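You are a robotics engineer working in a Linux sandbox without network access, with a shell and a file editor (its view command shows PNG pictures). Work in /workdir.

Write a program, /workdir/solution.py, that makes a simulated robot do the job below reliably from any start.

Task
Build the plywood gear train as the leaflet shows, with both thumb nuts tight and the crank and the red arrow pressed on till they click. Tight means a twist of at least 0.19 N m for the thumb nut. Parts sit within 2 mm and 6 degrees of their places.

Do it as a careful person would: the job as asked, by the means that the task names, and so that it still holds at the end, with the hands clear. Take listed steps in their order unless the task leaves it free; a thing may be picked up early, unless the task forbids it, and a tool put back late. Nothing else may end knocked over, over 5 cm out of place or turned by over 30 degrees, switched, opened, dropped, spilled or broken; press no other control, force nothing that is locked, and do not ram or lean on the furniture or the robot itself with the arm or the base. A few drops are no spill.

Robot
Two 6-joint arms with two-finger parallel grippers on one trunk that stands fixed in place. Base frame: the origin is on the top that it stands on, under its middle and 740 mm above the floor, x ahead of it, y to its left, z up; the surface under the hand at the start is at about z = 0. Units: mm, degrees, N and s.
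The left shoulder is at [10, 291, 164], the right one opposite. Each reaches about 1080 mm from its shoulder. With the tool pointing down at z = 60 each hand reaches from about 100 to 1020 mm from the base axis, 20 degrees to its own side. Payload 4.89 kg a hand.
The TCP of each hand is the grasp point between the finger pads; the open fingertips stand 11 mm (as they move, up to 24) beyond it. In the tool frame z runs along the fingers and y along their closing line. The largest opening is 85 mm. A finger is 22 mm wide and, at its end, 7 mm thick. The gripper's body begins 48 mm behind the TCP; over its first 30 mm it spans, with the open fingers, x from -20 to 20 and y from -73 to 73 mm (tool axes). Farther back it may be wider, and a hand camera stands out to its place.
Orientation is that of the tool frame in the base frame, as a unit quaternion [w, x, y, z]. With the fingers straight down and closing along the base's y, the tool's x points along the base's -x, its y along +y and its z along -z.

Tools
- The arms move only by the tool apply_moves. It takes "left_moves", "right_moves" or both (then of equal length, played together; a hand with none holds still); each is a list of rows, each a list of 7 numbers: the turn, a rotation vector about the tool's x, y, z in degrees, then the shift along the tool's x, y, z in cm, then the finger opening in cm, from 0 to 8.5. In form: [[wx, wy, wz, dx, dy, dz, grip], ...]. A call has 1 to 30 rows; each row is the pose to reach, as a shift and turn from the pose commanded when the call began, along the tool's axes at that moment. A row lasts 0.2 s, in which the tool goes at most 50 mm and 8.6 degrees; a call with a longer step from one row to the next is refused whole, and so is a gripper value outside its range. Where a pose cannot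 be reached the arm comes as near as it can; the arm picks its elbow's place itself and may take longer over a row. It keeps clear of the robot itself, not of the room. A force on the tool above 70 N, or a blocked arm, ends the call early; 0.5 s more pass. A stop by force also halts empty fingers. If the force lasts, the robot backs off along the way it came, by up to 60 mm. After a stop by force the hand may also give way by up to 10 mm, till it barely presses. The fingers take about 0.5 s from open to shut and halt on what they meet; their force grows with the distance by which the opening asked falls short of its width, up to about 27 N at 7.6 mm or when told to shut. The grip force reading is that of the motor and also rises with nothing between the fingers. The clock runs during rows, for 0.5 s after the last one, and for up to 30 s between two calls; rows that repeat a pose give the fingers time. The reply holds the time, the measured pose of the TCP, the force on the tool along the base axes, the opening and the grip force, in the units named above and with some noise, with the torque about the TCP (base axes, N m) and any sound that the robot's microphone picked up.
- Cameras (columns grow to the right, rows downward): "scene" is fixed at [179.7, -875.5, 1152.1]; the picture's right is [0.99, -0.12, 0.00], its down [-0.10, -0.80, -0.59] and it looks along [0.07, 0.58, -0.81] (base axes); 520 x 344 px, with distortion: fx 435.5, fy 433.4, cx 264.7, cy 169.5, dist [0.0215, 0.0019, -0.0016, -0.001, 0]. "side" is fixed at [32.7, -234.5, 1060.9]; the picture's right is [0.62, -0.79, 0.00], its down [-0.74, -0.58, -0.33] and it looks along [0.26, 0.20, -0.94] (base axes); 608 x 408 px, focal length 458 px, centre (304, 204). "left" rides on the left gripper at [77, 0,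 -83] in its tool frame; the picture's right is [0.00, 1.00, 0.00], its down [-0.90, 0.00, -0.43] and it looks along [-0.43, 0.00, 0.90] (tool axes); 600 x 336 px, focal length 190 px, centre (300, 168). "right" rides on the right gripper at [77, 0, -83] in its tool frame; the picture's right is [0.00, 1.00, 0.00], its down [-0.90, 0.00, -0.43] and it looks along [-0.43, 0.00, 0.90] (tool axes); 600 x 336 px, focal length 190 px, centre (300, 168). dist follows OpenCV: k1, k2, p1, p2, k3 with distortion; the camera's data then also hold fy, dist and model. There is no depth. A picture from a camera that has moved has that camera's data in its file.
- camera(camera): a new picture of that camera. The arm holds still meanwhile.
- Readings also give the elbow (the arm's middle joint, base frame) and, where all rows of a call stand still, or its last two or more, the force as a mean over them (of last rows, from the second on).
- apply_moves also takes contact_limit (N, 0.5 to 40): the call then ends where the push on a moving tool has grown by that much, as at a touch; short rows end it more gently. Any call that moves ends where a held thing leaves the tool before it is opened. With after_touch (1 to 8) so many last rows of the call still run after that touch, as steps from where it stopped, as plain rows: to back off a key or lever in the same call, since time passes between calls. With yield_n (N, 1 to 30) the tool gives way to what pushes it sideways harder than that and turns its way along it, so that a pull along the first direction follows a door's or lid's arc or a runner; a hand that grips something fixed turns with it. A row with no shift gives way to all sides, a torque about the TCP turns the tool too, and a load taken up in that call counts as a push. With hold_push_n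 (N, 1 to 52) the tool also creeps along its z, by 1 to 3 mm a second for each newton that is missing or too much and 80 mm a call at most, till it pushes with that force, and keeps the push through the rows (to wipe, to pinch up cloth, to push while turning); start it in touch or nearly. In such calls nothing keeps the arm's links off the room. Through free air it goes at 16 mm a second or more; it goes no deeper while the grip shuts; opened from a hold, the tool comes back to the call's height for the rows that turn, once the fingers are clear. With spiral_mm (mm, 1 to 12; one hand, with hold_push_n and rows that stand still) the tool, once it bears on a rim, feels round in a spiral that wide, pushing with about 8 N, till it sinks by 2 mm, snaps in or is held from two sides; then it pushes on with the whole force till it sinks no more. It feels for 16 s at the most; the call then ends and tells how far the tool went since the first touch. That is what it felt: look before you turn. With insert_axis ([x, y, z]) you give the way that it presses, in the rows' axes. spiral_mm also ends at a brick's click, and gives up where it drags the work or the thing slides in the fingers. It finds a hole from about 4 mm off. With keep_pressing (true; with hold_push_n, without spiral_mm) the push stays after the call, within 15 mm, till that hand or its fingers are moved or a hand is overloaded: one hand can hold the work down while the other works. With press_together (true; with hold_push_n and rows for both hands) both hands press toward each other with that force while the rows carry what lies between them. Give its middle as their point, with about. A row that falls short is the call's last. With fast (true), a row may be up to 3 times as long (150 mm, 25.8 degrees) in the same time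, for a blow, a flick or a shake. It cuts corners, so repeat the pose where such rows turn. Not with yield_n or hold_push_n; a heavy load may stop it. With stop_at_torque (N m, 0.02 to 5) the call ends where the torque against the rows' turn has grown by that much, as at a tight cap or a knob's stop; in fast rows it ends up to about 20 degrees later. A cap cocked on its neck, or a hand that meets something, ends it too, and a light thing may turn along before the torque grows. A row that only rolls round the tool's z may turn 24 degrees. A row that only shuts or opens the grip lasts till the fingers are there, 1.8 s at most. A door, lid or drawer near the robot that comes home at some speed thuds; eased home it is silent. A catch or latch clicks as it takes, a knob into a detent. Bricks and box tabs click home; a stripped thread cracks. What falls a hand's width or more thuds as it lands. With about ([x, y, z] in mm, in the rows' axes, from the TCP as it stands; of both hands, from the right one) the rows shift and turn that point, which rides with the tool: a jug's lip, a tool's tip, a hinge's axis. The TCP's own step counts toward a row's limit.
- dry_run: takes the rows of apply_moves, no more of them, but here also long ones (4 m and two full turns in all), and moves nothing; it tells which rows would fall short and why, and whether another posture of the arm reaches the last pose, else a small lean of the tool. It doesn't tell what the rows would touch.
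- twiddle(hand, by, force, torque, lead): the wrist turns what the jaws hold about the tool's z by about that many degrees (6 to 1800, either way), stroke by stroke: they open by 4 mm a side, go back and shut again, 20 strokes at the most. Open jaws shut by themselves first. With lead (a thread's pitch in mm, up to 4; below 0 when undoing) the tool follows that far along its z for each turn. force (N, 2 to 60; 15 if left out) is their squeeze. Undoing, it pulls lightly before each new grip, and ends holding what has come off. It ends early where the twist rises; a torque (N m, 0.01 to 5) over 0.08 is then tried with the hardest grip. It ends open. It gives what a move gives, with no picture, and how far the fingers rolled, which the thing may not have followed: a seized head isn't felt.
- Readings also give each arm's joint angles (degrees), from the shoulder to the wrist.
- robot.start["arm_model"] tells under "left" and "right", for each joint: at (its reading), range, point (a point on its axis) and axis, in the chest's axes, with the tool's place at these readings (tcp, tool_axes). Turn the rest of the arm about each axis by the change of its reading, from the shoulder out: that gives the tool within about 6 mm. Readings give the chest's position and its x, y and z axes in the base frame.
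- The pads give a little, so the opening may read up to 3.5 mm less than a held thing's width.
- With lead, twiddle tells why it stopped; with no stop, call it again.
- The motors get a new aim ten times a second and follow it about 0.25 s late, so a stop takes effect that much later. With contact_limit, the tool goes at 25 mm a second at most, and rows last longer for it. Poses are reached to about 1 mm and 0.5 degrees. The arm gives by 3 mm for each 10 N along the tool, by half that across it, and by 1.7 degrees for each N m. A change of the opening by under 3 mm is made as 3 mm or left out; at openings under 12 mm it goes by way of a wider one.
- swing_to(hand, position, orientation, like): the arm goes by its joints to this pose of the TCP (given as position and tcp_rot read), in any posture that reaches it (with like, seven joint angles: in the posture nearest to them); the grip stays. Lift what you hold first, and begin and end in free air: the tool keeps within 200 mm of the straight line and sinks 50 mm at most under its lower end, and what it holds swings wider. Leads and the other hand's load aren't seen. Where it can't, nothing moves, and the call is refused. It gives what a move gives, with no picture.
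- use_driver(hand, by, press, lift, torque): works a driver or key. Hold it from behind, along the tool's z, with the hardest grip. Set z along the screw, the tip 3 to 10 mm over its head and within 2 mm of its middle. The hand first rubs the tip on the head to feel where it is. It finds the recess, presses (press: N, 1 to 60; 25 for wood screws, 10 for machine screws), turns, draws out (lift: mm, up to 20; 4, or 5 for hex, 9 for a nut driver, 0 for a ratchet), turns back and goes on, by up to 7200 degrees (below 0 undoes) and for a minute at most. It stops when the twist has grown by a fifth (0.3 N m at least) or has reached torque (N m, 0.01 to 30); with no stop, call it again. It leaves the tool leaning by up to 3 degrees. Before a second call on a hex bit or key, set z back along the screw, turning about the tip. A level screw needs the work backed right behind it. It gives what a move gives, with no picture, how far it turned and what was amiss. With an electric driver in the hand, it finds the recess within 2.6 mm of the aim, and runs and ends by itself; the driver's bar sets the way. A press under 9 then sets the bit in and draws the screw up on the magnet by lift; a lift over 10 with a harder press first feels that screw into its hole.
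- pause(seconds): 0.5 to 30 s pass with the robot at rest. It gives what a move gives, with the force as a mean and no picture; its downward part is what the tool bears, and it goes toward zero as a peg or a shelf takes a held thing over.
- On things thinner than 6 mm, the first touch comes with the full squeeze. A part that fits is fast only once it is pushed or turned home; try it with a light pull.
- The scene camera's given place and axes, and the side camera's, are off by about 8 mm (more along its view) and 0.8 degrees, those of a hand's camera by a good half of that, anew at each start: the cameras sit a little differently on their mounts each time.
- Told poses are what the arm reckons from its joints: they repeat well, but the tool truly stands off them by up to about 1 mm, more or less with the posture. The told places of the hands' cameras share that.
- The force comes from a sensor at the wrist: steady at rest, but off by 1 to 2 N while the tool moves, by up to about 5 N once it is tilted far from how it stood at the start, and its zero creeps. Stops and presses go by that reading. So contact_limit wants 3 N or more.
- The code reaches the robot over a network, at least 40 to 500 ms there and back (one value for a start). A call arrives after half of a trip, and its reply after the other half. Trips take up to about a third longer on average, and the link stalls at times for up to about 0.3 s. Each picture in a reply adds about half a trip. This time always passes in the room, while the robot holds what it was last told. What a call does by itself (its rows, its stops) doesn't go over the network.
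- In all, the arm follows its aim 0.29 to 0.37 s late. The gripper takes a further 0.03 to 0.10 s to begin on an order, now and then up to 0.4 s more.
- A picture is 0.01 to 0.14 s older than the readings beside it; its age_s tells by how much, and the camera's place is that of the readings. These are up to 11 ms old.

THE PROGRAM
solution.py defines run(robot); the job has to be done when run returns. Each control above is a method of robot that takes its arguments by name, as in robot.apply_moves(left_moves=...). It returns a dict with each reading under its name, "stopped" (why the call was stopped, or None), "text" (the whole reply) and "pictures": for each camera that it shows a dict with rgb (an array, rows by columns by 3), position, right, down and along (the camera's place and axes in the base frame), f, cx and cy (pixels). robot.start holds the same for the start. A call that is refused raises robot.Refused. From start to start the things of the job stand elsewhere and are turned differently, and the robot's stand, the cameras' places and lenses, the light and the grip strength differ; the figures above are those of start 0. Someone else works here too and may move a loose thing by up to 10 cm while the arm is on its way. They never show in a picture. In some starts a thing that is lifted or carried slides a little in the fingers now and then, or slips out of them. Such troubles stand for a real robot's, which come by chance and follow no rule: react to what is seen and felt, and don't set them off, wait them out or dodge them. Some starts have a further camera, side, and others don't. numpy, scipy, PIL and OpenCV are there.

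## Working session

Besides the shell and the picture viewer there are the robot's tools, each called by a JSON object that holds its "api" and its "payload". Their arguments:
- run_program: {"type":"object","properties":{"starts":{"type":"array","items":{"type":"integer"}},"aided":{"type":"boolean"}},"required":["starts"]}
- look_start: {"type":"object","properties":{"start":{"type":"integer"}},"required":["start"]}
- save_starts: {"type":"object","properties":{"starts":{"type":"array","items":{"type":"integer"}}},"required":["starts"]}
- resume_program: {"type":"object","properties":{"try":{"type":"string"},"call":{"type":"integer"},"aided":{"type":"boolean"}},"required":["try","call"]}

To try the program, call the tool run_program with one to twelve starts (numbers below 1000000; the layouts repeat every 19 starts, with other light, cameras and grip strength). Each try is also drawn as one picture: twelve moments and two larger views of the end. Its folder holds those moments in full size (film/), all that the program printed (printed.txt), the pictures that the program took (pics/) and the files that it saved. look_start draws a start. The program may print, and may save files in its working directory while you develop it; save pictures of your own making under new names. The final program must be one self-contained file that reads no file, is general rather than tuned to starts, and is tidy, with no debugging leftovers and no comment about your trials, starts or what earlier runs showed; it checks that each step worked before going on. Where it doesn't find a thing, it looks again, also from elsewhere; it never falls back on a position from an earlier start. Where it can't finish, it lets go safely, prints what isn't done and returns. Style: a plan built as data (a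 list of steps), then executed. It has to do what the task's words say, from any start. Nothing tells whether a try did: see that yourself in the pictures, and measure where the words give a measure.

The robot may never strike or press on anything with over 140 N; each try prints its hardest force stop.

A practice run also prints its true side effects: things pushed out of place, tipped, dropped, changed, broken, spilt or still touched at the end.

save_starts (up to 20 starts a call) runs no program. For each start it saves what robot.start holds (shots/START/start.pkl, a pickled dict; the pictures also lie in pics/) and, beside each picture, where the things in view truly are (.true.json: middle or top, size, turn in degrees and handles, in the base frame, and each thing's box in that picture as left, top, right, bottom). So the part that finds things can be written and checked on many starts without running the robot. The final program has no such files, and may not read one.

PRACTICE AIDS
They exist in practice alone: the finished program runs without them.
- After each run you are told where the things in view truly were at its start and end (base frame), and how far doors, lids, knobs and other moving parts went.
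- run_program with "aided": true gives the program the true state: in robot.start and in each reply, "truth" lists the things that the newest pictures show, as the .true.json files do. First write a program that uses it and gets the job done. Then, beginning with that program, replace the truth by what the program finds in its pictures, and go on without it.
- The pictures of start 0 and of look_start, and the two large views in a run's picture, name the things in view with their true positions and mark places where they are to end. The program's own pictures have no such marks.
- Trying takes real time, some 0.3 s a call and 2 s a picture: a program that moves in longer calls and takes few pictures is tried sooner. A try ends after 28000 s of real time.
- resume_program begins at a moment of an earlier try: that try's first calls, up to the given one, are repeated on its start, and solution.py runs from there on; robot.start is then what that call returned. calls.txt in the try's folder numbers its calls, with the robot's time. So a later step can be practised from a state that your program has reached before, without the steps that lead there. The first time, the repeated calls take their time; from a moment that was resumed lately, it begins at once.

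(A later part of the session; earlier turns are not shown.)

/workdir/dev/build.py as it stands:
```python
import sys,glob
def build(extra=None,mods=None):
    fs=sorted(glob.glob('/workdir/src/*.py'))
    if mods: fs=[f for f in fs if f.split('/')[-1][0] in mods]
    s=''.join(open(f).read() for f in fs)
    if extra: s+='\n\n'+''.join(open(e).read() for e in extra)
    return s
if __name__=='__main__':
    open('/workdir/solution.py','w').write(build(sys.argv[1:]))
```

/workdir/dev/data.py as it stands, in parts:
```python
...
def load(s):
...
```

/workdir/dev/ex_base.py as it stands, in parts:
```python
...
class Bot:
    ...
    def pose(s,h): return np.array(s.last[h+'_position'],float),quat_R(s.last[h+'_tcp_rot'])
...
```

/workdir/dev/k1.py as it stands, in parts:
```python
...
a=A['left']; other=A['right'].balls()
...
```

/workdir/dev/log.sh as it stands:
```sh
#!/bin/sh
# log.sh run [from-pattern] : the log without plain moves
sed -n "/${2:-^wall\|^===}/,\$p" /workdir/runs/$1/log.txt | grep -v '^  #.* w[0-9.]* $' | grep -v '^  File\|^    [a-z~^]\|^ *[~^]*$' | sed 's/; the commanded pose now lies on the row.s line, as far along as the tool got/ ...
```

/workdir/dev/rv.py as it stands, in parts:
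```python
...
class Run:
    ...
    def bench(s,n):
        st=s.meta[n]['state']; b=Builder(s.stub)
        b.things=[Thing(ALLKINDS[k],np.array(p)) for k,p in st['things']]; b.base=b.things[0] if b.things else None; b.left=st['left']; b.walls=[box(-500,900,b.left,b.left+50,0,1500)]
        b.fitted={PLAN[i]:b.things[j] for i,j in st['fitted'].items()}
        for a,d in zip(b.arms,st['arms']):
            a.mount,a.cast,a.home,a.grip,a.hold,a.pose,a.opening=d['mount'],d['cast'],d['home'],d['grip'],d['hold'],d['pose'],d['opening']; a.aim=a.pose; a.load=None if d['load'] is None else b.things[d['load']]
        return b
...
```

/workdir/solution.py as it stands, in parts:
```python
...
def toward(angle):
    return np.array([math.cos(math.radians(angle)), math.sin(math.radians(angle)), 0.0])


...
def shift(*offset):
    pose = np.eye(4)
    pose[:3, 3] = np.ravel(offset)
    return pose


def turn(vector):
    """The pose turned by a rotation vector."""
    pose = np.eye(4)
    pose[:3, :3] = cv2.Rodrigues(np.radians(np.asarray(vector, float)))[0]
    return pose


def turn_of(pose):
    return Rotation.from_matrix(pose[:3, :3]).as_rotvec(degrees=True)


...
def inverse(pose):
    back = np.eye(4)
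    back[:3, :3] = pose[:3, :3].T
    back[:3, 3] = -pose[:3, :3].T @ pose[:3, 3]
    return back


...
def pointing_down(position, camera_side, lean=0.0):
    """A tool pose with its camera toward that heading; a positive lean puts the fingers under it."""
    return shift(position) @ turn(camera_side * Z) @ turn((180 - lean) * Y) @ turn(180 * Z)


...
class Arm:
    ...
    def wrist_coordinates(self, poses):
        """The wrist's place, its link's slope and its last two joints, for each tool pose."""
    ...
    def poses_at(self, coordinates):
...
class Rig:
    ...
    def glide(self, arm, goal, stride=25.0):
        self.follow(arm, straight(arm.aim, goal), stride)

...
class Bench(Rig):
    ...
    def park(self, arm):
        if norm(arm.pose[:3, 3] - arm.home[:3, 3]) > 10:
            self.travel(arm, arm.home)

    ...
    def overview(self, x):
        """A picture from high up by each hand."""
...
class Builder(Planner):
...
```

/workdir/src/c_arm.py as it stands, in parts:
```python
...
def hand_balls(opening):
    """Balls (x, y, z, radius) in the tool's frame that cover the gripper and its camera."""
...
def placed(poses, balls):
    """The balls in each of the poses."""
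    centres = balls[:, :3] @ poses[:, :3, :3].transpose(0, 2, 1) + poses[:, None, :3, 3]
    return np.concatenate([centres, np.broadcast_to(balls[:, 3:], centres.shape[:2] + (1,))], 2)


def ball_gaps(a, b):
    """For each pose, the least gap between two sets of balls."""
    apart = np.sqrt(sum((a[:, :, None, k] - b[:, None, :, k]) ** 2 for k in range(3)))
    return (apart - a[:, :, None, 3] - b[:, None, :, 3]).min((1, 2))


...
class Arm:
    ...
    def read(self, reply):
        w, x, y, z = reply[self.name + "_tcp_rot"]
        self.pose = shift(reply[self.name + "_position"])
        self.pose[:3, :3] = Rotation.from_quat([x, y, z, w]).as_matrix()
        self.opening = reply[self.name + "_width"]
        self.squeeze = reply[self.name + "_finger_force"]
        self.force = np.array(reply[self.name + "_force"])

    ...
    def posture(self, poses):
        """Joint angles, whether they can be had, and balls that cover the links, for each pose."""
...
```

```bash
cd /workdir; for s in 23 29 37 21; do echo "##### $s"; sed -n '/=== step 2/,/TROUBLE/p' runs/012_start$s/log.txt | sed -n '/base sup/,$p' | cut -c1-250 | sed 's/; the commanded pose now.*//' | tail -n +4; done; echo; tail -22 runs/012_start32/log.txt | grep '#' | cut -c1-200
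```

```text
##### 23
 load 147 sup 0.33 d [ 0.04 -0.02 -0.04] [-0.02 -0.25  0.39] crank c[318.75 210.96 108.99] yaw -93.0 tilt 0.3 ~err[ 0.7 -0.  -0. ] yaw -92 tilt 0
 base sup 0.50 d [-0.04  0.15] 0.02  0.0 ~err[-0.5  0.2  0.1] yaw -92 tilt 0
  #148 266s  r5 contact=8 p[330.6 210.7 108.2]  w21.6 
   felt False miss [0.75 0.58 2.35] [0.03 0.06 0.06] h 81.21
   TRUE [('drive pinion', [330.0, 210.0, 56.0], 87.0, 1), ('crank', [318.0, 211.0, 92.0], -92.0, 1)]
  #151 270s  r8 hold_pu=10 p[330.4 210.9 108. ]  w21.6 
h 80.98228349494141 [-0.4 -1.   8.9]
   TRUE [('drive pinion', [330.0, 210.0, 56.0], 88.0, 1), ('crank', [318.0, 211.0, 92.0], -92.0, 0)]
  #154 273s  r8 hold_pu=15 p[330.6 210.6 107.9]  w21.6 
h 80.87977691223861 [-0.4 -0.6 14.5]
   TRUE [('drive pinion', [330.0, 210.0, 56.0], 88.0, 0), ('crank', [318.0, 211.0, 92.0], -92.0, 0)]
  #157 277s  r8 hold_pu=20 p[330.9 210.8 101.2]  w21.6 
h 74.20393282455818 [-1.5 -0.5 16.3]
   TRUE [('drive pinion', [330.0, 210.0, 56.0], 87.0, 1), ('crank', [318.0, 212.0, 92.0], -95.0, 0)]
  #160 280s  r8 hold_pu=25 p[330.7 210.4  88.2]  w21.2 
h 61.155685936069574 [-1.  -0.1 16.5]
   TRUE [('drive pinion', [330.0, 210.0, 56.0], 87.0, 0), ('crank', [318.0, 212.0, 92.0], -95.0, 0)]
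  #163 284s  r8 hold_pu=30 p[329.9 210.5  61.5] F[-1.  -0.8  8.6] T[-0.04 -0.05  0.02] w19.2 heard: snap
h 34.50901106819083 [-1.  -0.8  8.6]
   TRUE [('drive pinion', [329.0, 210.0, 57.0], 95.0, 1), ('crank', [317.0, 210.0, 91.0], -85.0, 2)]
  #166 287s  r8 hold_pu=35 p[330.8 210.4  59.3]  w18.9 
h 32.27495943818891 [-3.8 -8.2 34.6]
   TRUE [('drive pinion', [329.0, 210.0, 57.0], 96.0, 1), ('crank', [318.0, 210.0, 91.0], -85.0, 1)]
  #169 291s  r8 hold_pu=40 p[330.9 210.3  59.2]  w18.9 
h 32.170309743570684 [ -4.9 -10.7  38.9]
   TRUE [('drive pinion', [330.0, 210.0, 57.0], 96.0, 1), ('crank', [318.0, 210.0, 91.0], -85.0, 1)]
  #172 295s  r8 hold_pu=45 p[330.9 210.3  59.1]  w18.9 
h 32.06810546763787 [ -5.6 -12.7  45.5]
   TRUE [('drive pinion', [330.0, 210.0, 57.0], 96.0, 1), ('crank', [318.0, 210.0, 91.0], -85.0, 1)]
  #175 298s  r1  p[330.9 210.3  59.1]  w32.4 
  #176 299s  r4  p[330.1 211.2 129.5]  w32.4 
TROUBLE in attempt : the right hand did not arrive (out of reach)
##### 29
 load 146 sup 0.37 d [ 0.06  0.08 -0.09] [-0.04 -0.41 -0.02] crank c[248.33  25.06 107.08] yaw 33.5 tilt 0.3 ~err[-0.7  0.1  0.1] yaw 34 tilt 1
 base sup 0.45 d [-0.19 -0.07] 0.01 t 0.1 ~err[ 0.3 -0.8  0.6] yaw 33 tilt 0
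  #147 279s  r5 contact=8 p[242.   36.  108.3] F[0.  0.6 1.1] T[-0.07  0.05  0.  ] w21.6 stopped in row 5 (right hand): the force on the tool changed by as much as was asked
   felt True miss [0.32 0.28 2.5 ] [ 0.03 -0.16 -0.02] h 81.75
   TRUE [('drive pinion', [242.0, 35.0, 56.0], -146.0, 0), ('crank', [249.0, 26.0, 92.0], 34.0, 1)]
  #150 281s  r1  p[242.   36.  108.3]  w31.7 
  #151 283s  r4  p[241.6  35.9 198.2]  w31.7 
   TRUE [('drive pinion', [242.0, 35.0, 56.0], -147.0, 0), ('crank', [249.0, 25.0, 92.0], 33.0, 3)]
  #154 286s  r1  p[241.5  36.  198.2]  w0.0 
  #155 288s  r3  p[241.4  35.1 136.2]  w0.0 
  #156 290s  r6 contact=5 p[241.9  35.8 116.9] F[ 0.1 -0.2  1.3] T[0.03 0.04 0.  ] w0.0 stopped in row 6 (right hand): the force on the tool changed by as much as was asked
   felt True miss [-0.01  0.89  2.74] [-0.12  0.23 -0.  ] 
  #157 292s  r8 hold_pu=10 p[241.8  35.6 115.5] F[ 0.  -0.3 10.1] T[-0.04  0.07 -0.01] w0.0 heard: snap
above -0.6578253086698851 [ 0.  -0.3 10.1]
   TRUE [('drive pinion', [242.0, 36.0, 56.0], -146.0, 0), ('crank', [249.0, 26.0, 91.0], 34.0, 0)]
  #160 296s  r8 hold_pu=20 p[242.1  36.1 115.4]  w0.0 
above -0.7578253086698794 [-0.8 -1.4 19.8]
   TRUE [('drive pinion', [242.0, 36.0, 56.0], -146.0, 1), ('crank', [249.0, 26.0, 91.0], 34.0, 0)]
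  #163 300s  r8 hold_pu=30 p[242.7  36.  115.3]  w0.0 
above -0.8578253086698879 [-2.1 -1.9 29.6]
   TRUE [('drive pinion', [243.0, 36.0, 56.0], -146.0, 1), ('crank', [250.0, 26.0, 91.0], 34.0, 1)]
  #166 304s  r8 hold_pu=40 p[242.7  36.3 115.2]  w0.0 
above -0.9578253086698822 [-2.5 -3.  39.5]
   TRUE [('drive pinion', [243.0, 36.0, 56.0], -146.0, 1), ('crank', [250.0, 26.0, 91.0], 34.0, 1)]
  #169 308s  r8 hold_pu=50 p[243.1  36.7 115.2]  w0.0 
above -0.9578253086698822 [-3.3 -5.  49.2]
   TRUE [('drive pinion', [243.0, 36.0, 56.0], -146.0, 2), ('crank', [250.0, 27.0, 91.0], 34.0, 2)]
  #172 312s  r3  p[241.1  32.8 165.7]  w0.0 
TROUBLE in attempt : the right hand did not arrive (out of reach)
##### 37
 load 145 sup 0.56 d [-0.02 -0.    0.05] [ 0.    0.08 -0.08] crank c[ 272.93 -120.22  107.75] yaw 67.2 tilt 0.0 ~err[-1.1 -0.2 -0.2] yaw 67 tilt 0
 base sup 0.59 d [0.4  0.21] -0.02 t 0.0 ~err[ 0.4  0.6 -0.3] yaw 67 tilt 0
  #146 250s  r5 contact=8 p[ 262.3 -114.5  108.1]  w21.6 
   felt False miss [0.16 0.59 2.58] [-0.05 -0.05 -0.19] h 81.10
   TRUE [('drive pinion', [263.0, -115.0, 56.0], 67.0, 0), ('crank', [274.0, -119.0, 92.0], 67.0, 0)]
  #149 254s  r8 hold_pu=10 p[ 262.8 -114.3  108. ]  w21.6 
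h 81.00477934833077 [-1.6 -1.  11.2]
   TRUE [('drive pinion', [263.0, -115.0, 56.0], 67.0, 1), ('crank', [274.0, -119.0, 92.0], 67.0, 0)]
  #152 258s  r8 hold_pu=15 p[ 262.5 -114.3  107.6]  w21.6 
h 80.62729792107137 [-1.1 -1.3 16.2]
   TRUE [('drive pinion', [263.0, -115.0, 56.0], 68.0, 1), ('crank', [275.0, -119.0, 92.0], 68.0, 0)]
  #155 261s  r8 hold_pu=20 p[ 263.3 -114.3  105.8]  w21.6 
h 78.84988124493844 [-1.2 -1.5 17.4]
   TRUE [('drive pinion', [263.0, -115.0, 56.0], 68.0, 2), ('crank', [275.0, -119.0, 92.0], 68.0, 1)]
  #158 265s  r8 hold_pu=25 p[ 263.3 -114.6   98.3]  w21.2 
h 71.34230745073386 [-0.8 -0.4 18.7]
   TRUE [('drive pinion', [263.0, -115.0, 56.0], 69.0, 1), ('crank', [275.0, -119.0, 92.0], 70.0, 1)]
  #161 268s  r8 hold_pu=30 p[ 263.6 -114.2   85.3]  w21.2 
h 58.342307450733855 [-0.6 -1.5 19.2]
   TRUE [('drive pinion', [263.0, -115.0, 56.0], 70.0, 1), ('crank', [275.0, -119.0, 92.0], 70.0, 1)]
  #164 272s  r8 hold_pu=35 p[ 263.5 -114.9   68.3]  w22.1 
h 41.342307450733855 [-1.6 -3.2 24.9]
   TRUE [('drive pinion', [263.0, -115.0, 56.0], 70.0, 1), ('crank', [274.0, -119.0, 92.0], 70.0, 1)]
  #167 276s  r8 hold_pu=40 p[ 263.3 -114.9   58.3] F[-5.6 -7.3 38.2] T[-0.1   0.08  0.03] w18.1 heard: snap
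h 31.364955449094936 [-5.6 -7.3 38.2]
   TRUE [('drive pinion', [262.0, -115.0, 57.0], 68.0, 0), ('crank', [274.0, -119.0, 91.0], 68.0, 0)]
  #170 279s  r8 hold_pu=45 p[ 263.3 -115.    58.3]  w18.1 
h 31.42577729769298 [-7.3 -7.9 44.1]
   TRUE [('drive pinion', [262.0, -115.0, 56.0], 68.0, 0), ('crank', [274.0, -120.0, 91.0], 68.0, 0)]
  #173 282s  r1  p[ 263.2 -115.1   58.2]  w32.3 
  #174 284s  r4  p[ 263.3 -115.1  133.5]  w32.3 
TROUBLE in attempt : the right hand did not arrive (out of reach)
##### 21
 load 147 sup 0.3 d [-0.24 -0.01  0.03] [-0.01  0.17  0.38] crank c[295.57  40.68 106.12] yaw 175.1 tilt 0.5 ~err[-0.4 -2.3  1.1] yaw 175 tilt 6
 base sup 0.53 d [-0.16 -0.05] -0.03  0.1 ~err[-0.3 -0.6 -0.9] yaw 176 tilt 0
  #148 330s  r5 contact=8 p[294.4  29.2 105.7]  w21.6 
   felt False miss [0.23 0.67 2.93] [ 0.08 -0.06  0.2 ] h 80.98
   TRUE [('drive pinion', [295.0, 30.0, 56.0], -5.0, 1), ('crank', [296.0, 43.0, 91.0], 175.0, 3)]
  #151 335s  r8 hold_pu=10 p[294.6  29.5 105.6]  w21.6 
h 80.89417739426338 [-0.2 -0.1  9.6]
   TRUE [('drive pinion', [295.0, 30.0, 56.0], -5.0, 2), ('crank', [297.0, 43.0, 91.0], 175.0, 3)]
  #154 340s  r8 hold_pu=15 p[295.1  29.1 104.1]  w21.6 
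h 79.41183251309748 [-1.1 -0.4 14.2]
   TRUE [('drive pinion', [295.0, 30.0, 56.0], -5.0, 1), ('crank', [297.0, 42.0, 92.0], 175.0, 2)]
  #157 345s  r8 hold_pu=20 p[295.1  29.3  96.3]  w21.1 
h 71.59415920355976 [-1.3 -0.1 15. ]
   TRUE [('drive pinion', [295.0, 30.0, 56.0], -6.0, 1), ('crank', [297.0, 42.0, 92.0], 174.0, 1)]
  #160 350s  r8 hold_pu=25 p[295.1  29.5  82.5]  w21.1 
h 57.811832513097485 [-1.3  0.1 15.4]
   TRUE [('drive pinion', [295.0, 29.0, 56.0], -7.0, 1), ('crank', [297.0, 42.0, 92.0], 173.0, 1)]
  #163 355s  r8 hold_pu=30 p[294.7  29.   58.5]  w16.8 
h 33.763061605166016 [-1.8 -1.9 11.8]
   TRUE [('drive pinion', [295.0, 29.0, 57.0], -6.0, 0), ('crank', [297.0, 42.0, 92.0], 174.0, 3)]
  #166 360s  r8 hold_pu=35 p[295.3  29.2  57.3] F[-4.8 -6.9 34.5] T[ 0.12 -0.14  0.02] w16.8 heard: snap
h 32.63773095846268 [-4.8 -6.9 34.5]
   TRUE [('drive pinion', [295.0, 30.0, 57.0], -6.0, 1), ('crank', [297.0, 42.0, 91.0], 174.0, 1)]
  #169 365s  r8 hold_pu=40 p[295.4  29.2  57.2]  w16.8 
h 32.57290601084509 [-6.1 -8.2 39.5]
   TRUE [('drive pinion', [295.0, 30.0, 57.0], -6.0, 1), ('crank', [297.0, 42.0, 91.0], 174.0, 1)]
  #172 370s  r8 hold_pu=45 p[295.4  29.2  57.2]  w16.8 
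h 32.588525228085224 [-7.3 -9.6 44.8]
   TRUE [('drive pinion', [295.0, 30.0, 57.0], -6.0, 1), ('crank', [297.0, 42.0, 91.0], 174.0, 1)]
  #175 374s  r1  p[295.4  29.2  57.1]  w31.6 
  #176 376s  r4  p[295.5  29.7 130. ]  w31.6 
TROUBLE in attempt : the right hand did not arrive (out of reach)
```

```bash
cd /workdir && grep '#' runs/012_start32/log.txt | tail -5 | cut -c1-200; tail -12 runs/012_start32/log.txt | grep -v "^    " | cut -c1-150; tail -3 runs/012_start32/calls.txt | cut -c1-300; for s in 21 35; do echo "#### $s"; dev/log.sh 012_start$s "=== step 0" 200 | grep -v TRUE | head -48; done
```

```text
  #60 120s  r5  p[ 400.2 -152.5  193.8]  w85.2 
  #63 124s  r5  p[ 399.  -322.9  193.4]  w85.2 
  #66 128s  r5  p[ 399.2 -493.3  193.8]  w85.2 
  #69 132s  r8  p[ 245.1 -472.4  193.2]  w85.2 
  #72 136s  r5  p[ 235.9 -349.5  193.1] F[ 0.2 -1.  -0.9] T[0.16 0.06 0.01] w85.2 right hand out of reach, approached as far as the arm can: row 4 (row 4: the arm would meet the robot's body; short by
  File "solution.py", line 1312, in scan
  File "solution.py", line 1271, in look_at
  File "solution.py", line 1146, in follow
<run_path>.Trouble: the right hand did not arrive (out of reach)
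END clock 136.0 cpu 3
70 133.6 s pause
71 134.0 s camera
72 136.0 s apply_moves
#### 21
=== step 0 the tall spacer on the fourth axle call 74 clock 145.9
 spot 78 True tall spacer c[250.68 366.57  25.  ] yaw -122.8 tilt 0.0 ~err[-1.3 -0.4 -0. ] yaw -138 tilt 0
 move left direct lean 10/10 worth 1.86 open 36 goal [167.06  38.34  20.3 ] tilt 0
   felt False miss [ 0.65  0.1  -0.23] [-0.09 -0.05  0.25] 
 load 88 sup 0.47 d [2.72 0.17 0.04] [ 0.01 -0.19  0.13] tall spacer c[169.94  37.62 116.04] yaw 85.6 tilt 0.4 ~err[ 0.9 -0.4  0. ] yaw 64 tilt 0
 base sup 0.51 d [0.1  0.47] 0.02  0.0 ~err[-0.1  0.1 -0.4] yaw 176 tilt 0
   felt False miss [0.7  0.01 0.02] [-0.21 -0.13  0.06] h 64.16
 load 91 sup 0.51 d [ 0.07 -0.07  0.03] [-0.   -0.26 -0.02] tall spacer c[167.8   38.74  73.15] yaw 85.6 tilt 0.4 ~err[ 1.8 -0.3  0.2] yaw 63 tilt 0
 base sup 0.53 d [0.02 0.12] -0.02  0.0 ~err[-0.1  0.3 -0.7] yaw 176 tilt 0
  #92 208s  l4 contact=10 p[161.1  39.4  85.6] F[ 0.4 -0.3 -0.1] T[ 0.02 -0.01  0.  ] w18.3 stopped in row 4 (left hand): TOUCH
   felt True miss [ 0.66 -0.18  6.46] [0.06 0.26 0.05] h 58.32
  #93 214s  l3 hold_pu=8 spiral_=4 insert_=[-0.18 -0.    0.98] p[161.9  39.3  49.8] F[ 0.  -0.6  1. ] T[ 0.07 -0.01  0.01] w18.3 the left tool went since the first touch: [0.8, 0.1, -36.0] | stopped i
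  #94 216s  l2 contact=6 p[161.9  39.3  49.8] F[ 0.2 -0.5  0.8] T[ 0.03 -0.01  0.01] w18.3 stopped in row 2 (left hand): TOUCH
   felt True miss [0.   0.01 2.73] [-0.01 -0.    0.07] h 22.53
 base sup 0.55 d [0.02 0.06] -0.01  0.0 ~err[-0.1  0.3 -0.4] yaw 176 tilt 0
 done 0.568747339519221 local [-0.    0.03 -1.6 ] spin -0.0 tall spacer c[167.18  38.95  28.76] yaw 85.8 tilt 0.0 ~err[ 0.2  0.9 -2.2] yaw 63 tilt 0
=== step 1 the drive pinion on the first axle call 98 clock 221.0
 spot 101 True drive pinion c[144.34 263.3   34.24] yaw -20.4 tilt 0.0 ~err[-0.7  0.3  0.2] yaw 88 tilt 0
 round 3 drive pinion c[144.45 263.42  34.19] yaw 87.8 tilt 0.0 ~err[-0.5  0.4  0.2] yaw 88 tilt 0
 move left direct lean 20/20 worth 2.06 open 30 goal [294.64  29.64  21.35] tilt 0
   felt False miss [0.05 0.24 0.04] [0.07 0.2  0.23] 
 load 120 sup 0.64 d [0.84 0.07 0.16] [ 0.04 -0.85 -0.35] drive pinion c[293.91  30.04 140.91] yaw -3.7 tilt 0.8 ~err[-1.1  0.  -1.1] yaw -4 tilt 0
 base sup 0.54 d [-0.19 -0.33] 0.10  0.0 ~err[-0.3 -0.  -0.4] yaw 176 tilt 0
   felt False miss [ 0.1  -0.19 -0.55] [-0.22 -0.05  0.12] h 51.02
 load 123 sup 0.6 d [0.01 0.01 0.1 ] [ 0.02 -0.22  0.08] drive pinion c[294.66  29.16  85.29] yaw -4.3 tilt 0.4 ~err[-1.3  0.2 -1.7] yaw -5 tilt 1
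 base sup 0.55 d [-0.05  0.3 ] -0.00  0.1 ~err[-0.3  0.3 -0.7] yaw 176 tilt 0
  #124 277s  l4 contact=10 p[292.2  29.5  93.7] F[ 0.  -0.8 -0.7] T[ 0.09 -0.02  0.03] w14.0 stopped in row 4 (left hand): TOUCH
   felt True miss [ 0.39 -0.36  5.4 ] [0.16 0.03 0.14] h 44.62
  #125 284s  l3 hold_pu=8 spiral_=4 insert_=[0.32 0.   0.95] p[291.   30.1  69.9] F[-0.3 -1.5  1. ] T[ 0.11 -0.07  0.07] w14.0 the left tool went since the first touch: [-1.0, 0.1, -12.2] | stopped in
   felt False miss [-0.1  -0.09  1.07] [0.03 0.   0.08] h 20.87
 base sup 0.54 d [ 0.17 -0.32] -0.06  0.0 ~err[-0.1 -0.1 -0.4] yaw 176 tilt 0
 done 0.5553516252362478 local [-0.   -0.01 -0.66] spin -0.5 drive pinion c[294.62  29.32  54.97] yaw -4.6 tilt 0.0 ~err[ 0.6  0.3 -1. ] yaw -5 tilt 0
=== step 2 the crank on the drive pinion call 130 clock 290.2
 spot 134 True crank c[ 239.69 -209.8    26.76] yaw -132.4 tilt 0.0 ~err[-0.3  0.2 -0.2] yaw -133 tilt 0
 move right direct lean 0/0 worth 1.51 open 38 goal [294.64  29.31  79.37] tilt 0
   felt False miss [-0.09 -0.31 -0.53] [ 0.26 -0.01 -0.35] 
 load 144 sup 0.29 d [ 0.28 -0.16  0.04] [-0.01  0.43  0.5 ] crank c[295.29  40.29 117.19] yaw 175.5 tilt 0.7 ~err[-0.7 -1.7  1.2] yaw 175 tilt 6
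 base sup 0.53 d [ 0.12 -0.54] 0.00  0.1 ~err[-0.1 -0.6 -0.8] yaw 176 tilt 0
   felt False miss [ 0.12  0.22 -0.64] [0.04 0.27 0.26] h 95.41
 load 147 sup 0.3 d [-0.24 -0.01  0.03] [-0.01  0.17  0.38] crank c[295.57  40.68 106.12] yaw 175.1 tilt 0.5 ~err[-0.4 -2.3  1.1] yaw 175 tilt 6
 base sup 0.53 d [-0.16 -0.05] -0.03  0.1 ~err[-0.3 -0.6 -0.9] yaw 176 tilt 0
   felt False miss [0.23 0.67 2.93] [ 0.08 -0.06  0.2 ] h 80.98
h 80.89417739426338 [-0.2 -0.1  9.6]
h 79.41183251309748 [-1.1 -0.4 14.2]
h 71.59415920355976 [-1.3 -0.1 15. ]
h 57.811832513097485 [-1.3  0.1 15.4]
h 33.763061605166016 [-1.8 -1.9 11.8]
  #166 360s  r8 hold_pu=35 p[295.3  29.2  57.3] F[-4.8 -6.9 34.5] T[ 0.12 -0.14  0.02] w16.8 heard: snap
#### 35
=== step 0 the tall spacer on the fourth axle call 74 clock 127.5
 spot 78 True tall spacer c[274.15 365.42  25.  ] yaw -158.8 tilt 180.0 ~err[ 0.1  0.4 -0. ] yaw 180 tilt 0
 move left direct lean 10/10 worth 1.79 open 36 goal [387.88  60.53  39.2 ] tilt 180
   felt False miss [-0.46 -0.2   0.01] [-0.2  -0.01 -0.1 ] 
 load 88 sup 0.47 d [0.46 0.02 0.01] [-0.    0.01  0.01] tall spacer c[386.05  60.47 116.21] yaw 88.1 tilt 180.0 ~err[-0.9  0.5  0.2] yaw 66 tilt 0
 base sup 0.62 d [-0.17  0.17] 0.02 t 0.0 ~err[-0.2  0.7 -0.1] yaw -2 tilt 0
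   felt False miss [-0.52  0.24  0.06] [0.18 0.03 0.2 ] h 64.41
 load 91 sup 0.57 d [-0.07  0.   -0.01] [-0.   -0.15  0.03] tall spacer c[387.11  60.97  73.54] yaw 88.1 tilt 179.9 ~err[-0.9 -0.  -0.5] yaw 66 tilt 0
 base sup 0.59 d [0.07 0.28] 0.02 t 0.0 ~err[-0.1  1.  -0.2] yaw -2 tilt 0
   felt False miss [-0.67 -0.16  0.25] [0.06 0.   0.25] h 52.53
  #93 187s  l10 contact=6 p[384.1  60.7  50.1] F[-1.4 -0.8  0.7] T[ 0.11 -0.22  0.04] w18.3 stopped in row 10 (left hand): TOUCH
   felt True miss [-0.4  -0.29  2.18] [ 0.17 -0.11  0.25] h 21.83
 base sup 0.62 d [-0.06  0.05] 0.00 t 0.0 ~err[-0.2  1.  -0.2] yaw -2 tilt 0
 done 0.5453947773967605 local [ 0.   -0.01 -0.09] spin -0.0 tall spacer c[387.69  61.07  30.52] yaw 88.3 tilt 180.0 ~err[-0.3  1.1 -0.5] yaw 66 tilt 0
=== step 1 the drive pinion on the first axle call 97 clock 191.2
 spot 100 True drive pinion c[249.83 165.65  34.25] yaw 110.4 tilt 0.0 ~err[-0.2  0.7  0.3] yaw -178 tilt 0
 round 3 drive pinion c[249.89 165.42  34.12] yaw -177.9 tilt 0.0 ~err[-0.1  0.4  0.1] yaw -178 tilt 0
 move left direct lean 0/0 worth 2.33 open 30 goal [259.95  64.96  21.66] tilt 0
   felt False miss [ 0.24 -0.26  0.31] [ 0.19  0.15 -0.15] 
  #117 227s  l24  p[252.5 134.9 178.1] F[-0.7 -0.1 -0.2] T[ 0.03 -0.08  0.  ] w0.0 heard: thud | stopped in row 8 (left hand): the held thing left the tool
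TROUBLE in attempt : the left hand did not arrive (stopped in row 8 (left hand): the held thing left the tool)
TROUBLE in carry_out : the left hand did not arrive (stopped in row 8 (left hand): the held thing left the tool)
Traceback (most recent call last):
<run_path>.Trouble: the left hand did not arrive (stopped in row 8 (left hand): the held thing left the tool)
END clock 227.2 cpu 29
```

```bash
cd /workdir && export OMP_NUM_THREADS=1 OPENBLAS_NUM_THREADS=1; grep '#72' runs/012_start32/log.txt; cat dev/k1.py | head -30; cat > /tmp/a.py <<'E'
exec(open('/workdir/dev/rv.py').read())
np.set_printoptions(precision=1,suppress=True,linewidth=200)
r=Run('012_start32')
n=list(r.meta)[-1]; b=r.bench(n); a=b.arms[1]; print(n,a.pose,b.left,a.root,a.limits)
for y in (-470,-440,-410,-380,-350,-320,-290):
    p=a.pose.copy(); p[1,3]=y; p[0,3]=240
    j,ok,links=a.posture(p[None]); hand=hand_balls(85); hand=placed(p[None],hand[hand[:,3]>15])
    print(y,j,ok,ball_gaps(hand,links[:,:25]),ball_gaps(links[:,26:],links[:,:13]),ball_gaps(links[:,26:],links[:,13:22]))
E
python /tmp/a.py; grep -rhoE "row [0-9]+: [a-z' ]+" runs/*/log.txt runs/*/printed.txt | sed 's/row [0-9]*://' | sort | uniq -c
```

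```text
  #72 136s  r5  p[ 235.9 -349.5  193.1] F[ 0.2 -1.  -0.9] T[0.16 0.06 0.01] w85.2 right hand out of reach, approached as far as the arm can: row 4 (row 4: the arm would meet the robot's body; short by 23.0 mm and 3.0 degrees)
import sys,pickle,re
for f in('a_geometry','b_shapes','c_arm'): exec(open(f'/workdir/src/{f}.py').read())
st=pickle.load(open('shots/0/start.pkl','rb'))
A={h:Arm(h,st) for h in('left','right')}
S=pickle.load(open('runs/004_start10/shots.pkl','rb'))
for s in S[::6]:
    p,R=s['tcp']; T=shift(p); T[:3,:3]=R; a=A[s['cam']]
    j,ok,b=a.posture(T[None]); print(s['cam'],(j[0]-np.delete(s['joints'],2)).round(1),ok,np.abs(a.poses_at(a.wrist_coordinates(T[None]))[0]-T).max().round(5),b.shape)
print(pointing_down((0,0,0),180).round(2),pointing_down((0,0,0),0,30).round(2))
for k in(BASE,SHORT_SPACER,PINION,OUTPUT_GEAR,DOUBLE_GEAR,BRIDGE,CRANK,ARROW,LEAFLET): print(k.name,len(k.shape.edges),len(k.shape.walls),len(k.hull),k.middle.round(1),k.radius.round(1))
a=A['left']; other=A['right'].balls()
for R in(110,130,150,175,200,225,250,275):
    out=[]
    for lean in(0,10,20,30,40,50):
        n=0
        for az in range(-90,90,10):
          for cs in(0,180):
            T=pointing_down((60+R,420,25),az+cs,-lean if cs==0 else lean); n+=a.reaches(T[None],34,other,[])[0]
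        out.append(int(n))
    print(R,out)
71 [[  -0.9    0.5   -0.1  245.4]
 [   0.5    0.9    0.1 -472.5]
 [   0.2    0.    -1.   193.3]
 [   0.     0.     0.     1. ]] 738.0 [  60.  -420.1  164. ] [[-167.  167.]
 [ -92.  109.]
 [   5.  161.]
 [ -63.  270.]
 [-167.  167.]
 [-172.  172.]]
-470 [[-54.4 -46.2 137.7  82.4  94.  -24. ]] [ True] [72.] [167.8] [68.1]
-440 [[-48.4 -48.  138.   80.4  93.  -18.1]] [ True] [68.9] [166.2] [68.1]
-410 [[-41.3 -49.  138.1  79.3  91.8 -11.1]] [ True] [65.9] [165.6] [68.1]
-380 [[-33.3 -48.8 138.1  79.2  90.4  -3.2]] [ True] [66.3] [166.] [68.1]
-350 [[-24.6 -47.7 137.9  80.2  88.9   5.3]] [ True] [67.6] [167.1] [68.1]
-320 [[-15.7 -45.6 137.5  82.2  87.4  14.1]] [ True] [74.3] [169.1] [68.1]
-290 [[ -7.  -42.7 136.9  85.   85.9  22.7]] [ True] [85.3] [172.1] [68.1]
      6  joint 
      7  the arm would meet the robot's body
```

```bash
cd /workdir && grep -rE "robot's body" runs/*/log.txt runs/*/printed.txt | cut -c1-520; python - <<'E'
import pickle,numpy as np
for s in (0,4,13):
    st=pickle.load(open(f'shots/{s}/start.pkl','rb')); m=st['arm_model']['right']; print(st['chest position'],np.round(m['point'],0).tolist(),m['range'],m.keys())
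E
```

```text
runs/012_start21/log.txt:  #207 440s  l11  p[233.1 360.2 215.7] F[-0.4  0.4 -1. ] T[-0.1  -0.04  0.02] w23.9 left hand out of reach, approached as far as the arm can: row 10 (row 10: the arm would meet the robot's body; short by 11.0 mm and 0.0 degrees)
runs/012_start21/log.txt:  #208 442s  l5  p[232.3 355.7 214.2] F[-0.4  0.8 -1.3] T[-0.15 -0.04  0.02] w23.9 left hand out of reach, approached as far as the arm can: row 1 (row 1: the arm would meet the robot's body; short by 25.0 mm and 7.0 degrees)
runs/012_start29/log.txt:  #203 365s  l11  p[229.2 377.1 299.1] F[0.2 0.4 0.6] T[-0.05  0.01  0.02] w23.9 left hand out of reach, approached as far as the arm can: row 9 (row 9: the arm would meet the robot's body; short by 45.0 mm and 0.0 degrees)
runs/012_start29/log.txt:  #219 385s  l11  p[229.8 379.  301.2] F[0.3 0.3 0.5] T[-0.05  0.04  0.01] w23.9 left hand out of reach, approached as far as the arm can: row 8 (row 8: the arm would meet the robot's body; short by 6.0 mm and 1.0 degrees)
runs/012_start32/log.txt:  #72 136s  r5  p[ 235.9 -349.5  193.1] F[ 0.2 -1.  -0.9] T[0.16 0.06 0.01] w85.2 right hand out of reach, approached as far as the arm can: row 4 (row 4: the arm would meet the robot's body; short by 23.0 mm and 3.0 degrees)
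runs/003_start0/printed.txt:{'stopped': None, 'text': "right hand would fall short: row 2 (row 2: the arm would meet the robot's body; short by 303.0 mm and 0.0 degrees; no clear posture reaches the last pose from here)", 'right hand would fall short': "row 2 (row 2: the arm would meet the robot's body; short by 303.0 mm and 0.0 degrees; no clear posture reaches the last pose from here)", 'truth': [{'name': 'gear train base', 'centre': [287.0, -39.0, 37.0], 'size': [266.0, 90.0, 74.0], 'yaw': 170.0, 'tilt': 0, 'foo
[-0.1, 0.1, 164.0] [[60.0, -420.0, 0.0], [94.0, -286.0, 0.0], [94.0, -286.0, 0.0], [-28.0, -390.0, 415.0], [348.0, -487.0, 359.0], [380.0, -364.0, 359.0], [477.0, -389.0, 259.0]] [[-170.0, 170.0], [-95.0, 112.0], [0.0, 0.0], [2.0, 164.0], [-66.0, 273.0], [-170.0, 170.0], [-175.0, 175.0]] dict_keys(['at', 'range', 'point', 'axis', 'slides', 'tcp', 'tool_axes'])
[-0.2, 0.1, 163.9] [[60.0, -420.0, 0.0], [-7.0, -300.0, 0.0], [-7.0, -300.0, 0.0], [108.0, -385.0, 421.0], [448.0, -195.0, 374.0], [386.0, -84.0, 374.0], [473.0, -35.0, 274.0]] [[-170.0, 170.0], [-95.0, 112.0], [0.0, 0.0], [2.0, 164.0], [-66.0, 273.0], [-170.0, 170.0], [-175.0, 175.0]] dict_keys(['at', 'range', 'point', 'axis', 'slides', 'tcp', 'tool_axes'])
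[-0.0, -0.1, 164.0] [[60.0, -420.0, 0.0], [8.0, -292.0, 0.0], [8.0, -292.0, 0.0], [148.0, -377.0, 414.0], [511.0, -231.0, 394.0], [463.0, -113.0, 394.0], [556.0, -76.0, 294.0]] [[-170.0, 170.0], [-95.0, 112.0], [0.0, 0.0], [2.0, 164.0], [-66.0, 273.0], [-170.0, 170.0], [-175.0, 175.0]] dict_keys(['at', 'range', 'point', 'axis', 'slides', 'tcp', 'tool_axes'])
```

View /workdir/runs/012_start32/film.png

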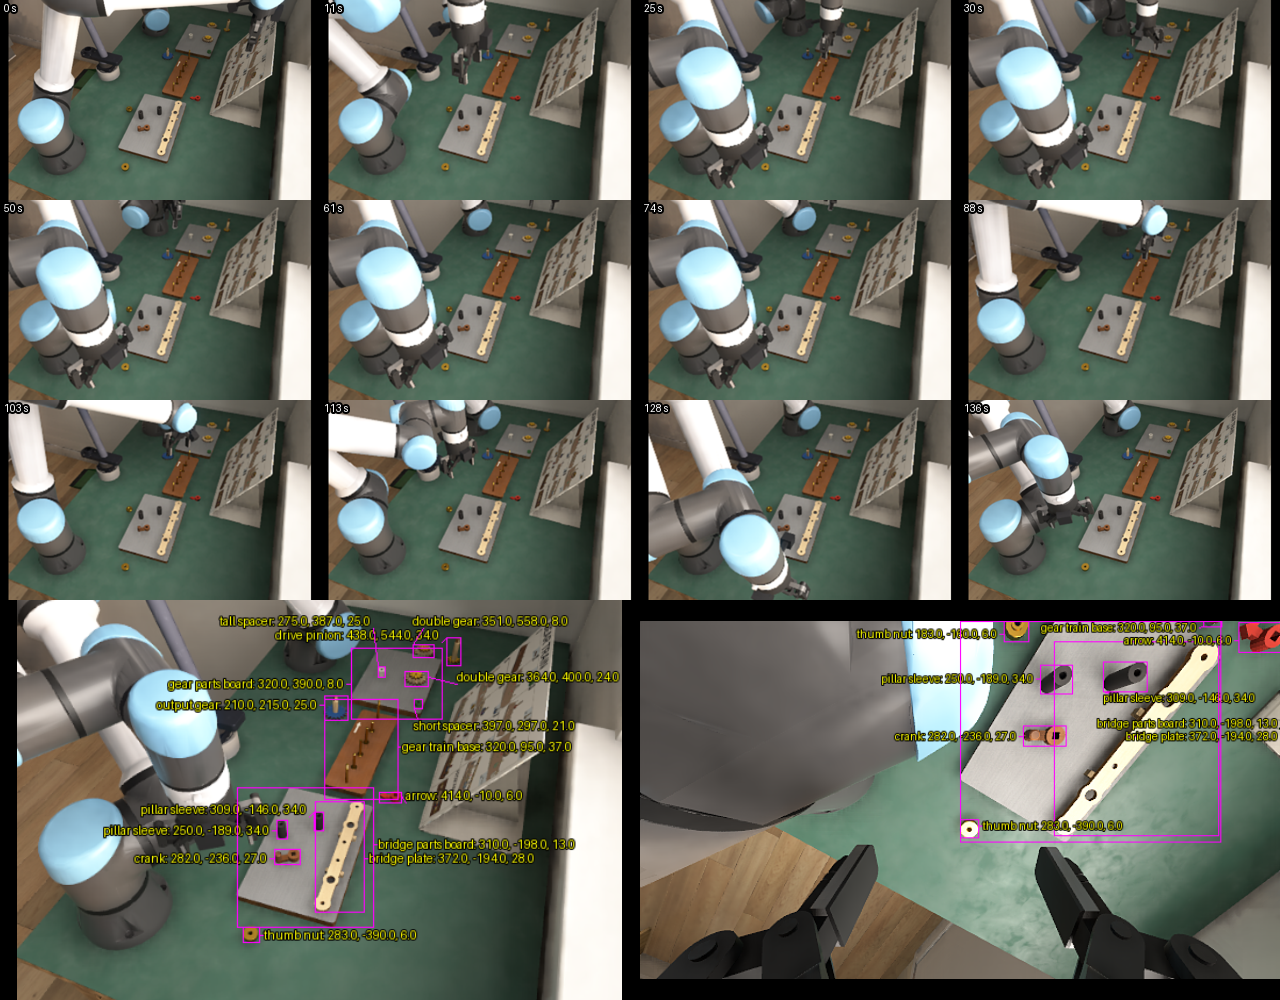

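```bash
cd /workdir && cat > /tmp/ex2.py <<'E'

import pickle,time
def run(robot):
    b=Builder(robot); rng=np.random.default_rng(int(abs(robot.start['left_position'][0])*10)); out=[]
    for arm in b.arms:
        b.glide(arm, shift(0, 0, max(0, 340 - arm.pose[2, 3])) @ arm.pose, 44)
    b.overview(330)
    for arm in b.arms:
        b.park(arm)
    for arm in b.arms:
        n=0
        while n<350:
            az=rng.uniform(-60,100)*-arm.side; z=rng.choice([rng.uniform(10,130),rng.uniform(100,380)]); way=rng.uniform(0,360); lean=rng.choice([0,rng.uniform(0,35),rng.uniform(0,70)])
            R=turn(lean*toward(way))@pointing_down((0,0,0),rng.uniform(0,360)); op=rng.choice([85,35])
            far=shift(arm.root*(1,1,0)+toward(az)*520+z*Z)@R; nearp=shift(arm.root*(1,1,0)+toward(az)*90+z*Z)@R
            if not arm.posture(far[None])[1][0]: continue
            ws=arm.wrist_coordinates(np.array([arm.pose,far])); mids=arm.poses_at(np.array([ws[0]+(ws[1]-ws[0])*k for k in(.25,.5,.75)]))
            up=shift(arm.root*(1,1,0)+toward(az*.3)*520+350*Z)
            poses=[shift(up[:3,3]-m[:3,3])@m for m in [arm.pose,*mids,far]]+[far,nearp]
            rows=[[*map(float,turn_of(s)),*map(float,s[:3,3]/10),op/10] for s in inverse(arm.aim)@np.array(poses)]
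            try: t=robot.dry_run(**{arm.name+'_moves':rows})['text'].split('\n')[0]
            except robot.Refused as e: t='REF '+str(e)
            out.append((arm.name,far,nearp,op,t)); n+=1
    pickle.dump((out,robot.start['arm_model'],robot.start['chest position']),open('dry.pkl','wb'))
    for o in out[:3]: print(o[4][:150])
E
python - <<'E'
import sys; sys.path.insert(0,'/workdir/dev')
from build import build
open('/workdir/solution.py','w').write(build()+open('/tmp/ex2.py').read())
E
```

```text
(no output)
```

{"api": "run_program", "payload": {"starts": [23,29,37], "aided": true}}

```text
start 23: the program ran to its end; ended at 74 s after 710 calls; force stops 0; side effects: none; picture: runs/013_start23/film.png
truly, at the start (base frame, mm): gear train base middle [327.0, 146.0, 37.0], turned -92.0 degrees; drive pinion middle [445.0, 550.0, 34.0], turned -106.0 degrees; double gear middle [355.0, 445.0, 24.0], turned -74.0 degrees; double gear middle [221.0, 175.0, 8.0], turned -43.0 degrees; output gear middle [224.0, 547.0, 41.0], turned 128.0 degrees; short spacer middle [311.0, 519.0, 21.0], turned 174.0 degrees; tall spacer middle [290.0, 469.0, 25.0], turned -49.0 degrees; pillar sleeve middle [426.0, -81.0, 18.0], turned -149.0 degrees; pillar sleeve middle [290.0, -97.0, 34.0], turned 27.0 degrees; bridge plate middle [368.0, -152.0, 28.0], turned -91.0 degrees; thumb nut middle [322.0, -327.0, 6.0], turned -65.0 degrees; thumb nut middle [200.0, -172.0, 6.0], turned 50.0 degrees; crank middle [291.0, -163.0, 27.0], turned -103.0 degrees; arrow middle [206.0, -59.0, 6.0], turned 163.0 degrees; gear train leaflet middle [589.0, 197.0, 133.0], turned -94.0 degrees; bridge parts board middle [306.0, -151.0, 13.0], turned -91.0 degrees
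truly, at the end (base frame, mm): gear train base middle [327.0, 146.0, 37.0], turned -92.0 degrees; drive pinion middle [445.0, 550.0, 34.0], turned -106.0 degrees; double gear middle [355.0, 445.0, 24.0], turned -74.0 degrees; double gear middle [221.0, 175.0, 8.0], turned -43.0 degrees; output gear middle [224.0, 547.0, 41.0], turned 128.0 degrees; short spacer middle [311.0, 519.0, 21.0], turned 174.0 degrees; tall spacer middle [290.0, 469.0, 25.0], turned -49.0 degrees; pillar sleeve middle [426.0, -81.0, 18.0], turned -149.0 degrees; pillar sleeve middle [290.0, -97.0, 34.0], turned 27.0 degrees; bridge plate middle [368.0, -152.0, 28.0], turned -91.0 degrees; thumb nut middle [322.0, -327.0, 6.0], turned -65.0 degrees; thumb nut middle [200.0, -172.0, 6.0], turned 50.0 degrees; crank middle [291.0, -163.0, 27.0], turned -103.0 degrees; arrow middle [206.0, -59.0, 6.0], turned 163.0 degrees; gear parts board middle [312.0, 433.0, 8.0], turned -87.0 degrees; gear train leaflet middle [589.0, 197.0, 133.0], turned -94.0 degrees
left hand would fall short: row 5, 6, 7 (row 5: joint 6 at its end (1 is at the shoulder); short by 2.0 mm and 15.0 degrees; no clear posture reaches 
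left hand would fall short: row 5, 6, 7 (row 5: joint 6 at its end (1 is at the shoulder); short by 2.0 mm and 16.0 degrees; no clear posture reaches 
left hand would fall short: row 7 (row 7: the arm would meet the robot's body; short by 119.0 mm and 0.0 degrees; no clear posture reaches the last po

start 29: the program ran to its end; ended at 166 s after 710 calls; force stops 0; side effects: none; picture: runs/013_start29/film.png
truly, at the start (base frame, mm): gear train base middle [295.0, 71.0, 37.0], turned 33.0 degrees; drive pinion middle [334.0, 234.0, 50.0], turned 69.0 degrees; double gear middle [355.0, 390.0, 24.0], turned -108.0 degrees; double gear middle [168.0, 274.0, 8.0], turned -83.0 degrees; output gear middle [415.0, 252.0, 41.0], turned -64.0 degrees; short spacer middle [196.0, 411.0, 5.0], turned 129.0 degrees; tall spacer middle [311.0, 325.0, 25.0], turned -128.0 degrees; pillar sleeve middle [337.0, -389.0, 34.0], turned 17.0 degrees; pillar sleeve middle [287.0, -227.0, 34.0], turned -83.0 degrees; bridge plate middle [392.0, -270.0, 28.0], turned -89.0 degrees; thumb nut middle [198.0, -139.0, 6.0], turned 92.0 degrees; thumb nut middle [370.0, -86.0, 6.0], turned 36.0 degrees; crank middle [300.0, -308.0, 27.0], turned -59.0 degrees; arrow middle [277.0, -181.0, 22.0], turned 106.0 degrees; gear train leaflet middle [585.0, 99.0, 133.0], turned -85.0 degrees; gear parts board middle [341.0, 338.0, 8.0], turned -91.0 degrees
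truly, at the end (base frame, mm): gear train base middle [295.0, 71.0, 37.0], turned 33.0 degrees; drive pinion middle [334.0, 234.0, 50.0], turned 69.0 degrees; double gear middle [355.0, 390.0, 24.0], turned -108.0 degrees; double gear middle [168.0, 274.0, 8.0], turned -83.0 degrees; output gear middle [415.0, 252.0, 41.0], turned -64.0 degrees; short spacer middle [196.0, 411.0, 5.0], turned 129.0 degrees; tall spacer middle [311.0, 325.0, 25.0], turned -128.0 degrees; pillar sleeve middle [337.0, -389.0, 34.0], turned 17.0 degrees; pillar sleeve middle [287.0, -227.0, 34.0], turned -83.0 degrees; bridge plate middle [392.0, -270.0, 28.0], turned -89.0 degrees; thumb nut middle [198.0, -139.0, 6.0], turned 92.0 degrees; thumb nut middle [370.0, -86.0, 6.0], turned 36.0 degrees; crank middle [300.0, -308.0, 27.0], turned -59.0 degrees; arrow middle [277.0, -181.0, 22.0], turned 106.0 degrees; gear parts board middle [341.0, 338.0, 8.0], turned -91.0 degrees; bridge parts board middle [330.0, -271.0, 13.0], turned -89.0 degrees
left hand would fall short: row 7 (row 7: the arm would meet the robot's body; short by 361.0 mm and 0.0 degrees; no clear posture reaches the last po
left hand would fall short: row 7 (row 7: the arm would meet the robot's body; short by 114.0 mm and 0.0 degrees; no clear posture reaches the last po
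left hand would fall short: row 7 (row 7: the arm would meet the robot's body; short by 90.0 mm and 0.0 degrees; no clear posture reaches the last pos

start 37: the program ran to its end; ended at 75 s after 710 calls; force stops 0; side effects: none; picture: runs/013_start37/film.png
truly, at the start (base frame, mm): gear train base middle [287.0, -57.0, 37.0], turned 67.0 degrees; drive pinion middle [461.0, 188.0, 34.0], turned -166.0 degrees; double gear middle [364.0, 250.0, 24.0], turned -77.0 degrees; double gear middle [235.0, 144.0, 24.0], turned 111.0 degrees; output gear middle [368.0, 160.0, 41.0], turned -90.0 degrees; short spacer middle [433.0, 107.0, 5.0], turned -31.0 degrees; tall spacer middle [273.0, 292.0, 25.0], turned 105.0 degrees; pillar sleeve middle [467.0, -356.0, 18.0], turned -105.0 degrees; pillar sleeve middle [336.0, -303.0, 34.0], turned -87.0 degrees; bridge plate middle [398.0, -352.0, 28.0], turned -87.0 degrees; thumb nut middle [183.0, -270.0, 6.0], turned -165.0 degrees; thumb nut middle [208.0, -391.0, 6.0], turned -168.0 degrees; crank middle [331.0, -354.0, 27.0], turned 104.0 degrees; arrow middle [289.0, -553.0, 6.0], turned -15.0 degrees; gear train leaflet middle [614.0, -39.0, 133.0], turned -90.0 degrees; bridge parts board middle [337.0, -355.0, 13.0], turned -87.0 degrees
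truly, at the end (base frame, mm): gear train base middle [287.0, -57.0, 37.0], turned 67.0 degrees; drive pinion middle [461.0, 188.0, 34.0], turned -166.0 degrees; double gear middle [364.0, 250.0, 24.0], turned -77.0 degrees; double gear middle [235.0, 144.0, 24.0], turned 111.0 degrees; output gear middle [368.0, 160.0, 41.0], turned -90.0 degrees; short spacer middle [433.0, 107.0, 5.0], turned -31.0 degrees; tall spacer middle [273.0, 292.0, 25.0], turned 105.0 degrees; pillar sleeve middle [467.0, -356.0, 18.0], turned -105.0 degrees; pillar sleeve middle [336.0, -303.0, 34.0], turned -87.0 degrees; bridge plate middle [398.0, -352.0, 28.0], turned -87.0 degrees; thumb nut middle [183.0, -270.0, 6.0], turned -165.0 degrees; thumb nut middle [208.0, -391.0, 6.0], turned -168.0 degrees; crank middle [331.0, -354.0, 27.0], turned 104.0 degrees; arrow middle [289.0, -553.0, 6.0], turned -15.0 degrees; bridge parts board middle [337.0, -355.0, 13.0], turned -87.0 degrees; gear parts board middle [320.0, 240.0, 8.0], turned -90.0 degrees
left hand would fall short: row 7 (row 7: the arm would meet the robot's body; short by 88.0 mm and 0.0 degrees; no clear posture reaches the last pos
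left hand would fall short: row 7 (row 7: the arm would meet the robot's body; short by 58.0 mm and 0.0 degrees; no clear posture reaches the last pos
left hand would fall short: row 7 (row 7: the arm can't take that pose from this posture; short by 44.0 mm and 0.0 degrees; no clear posture reaches t
```

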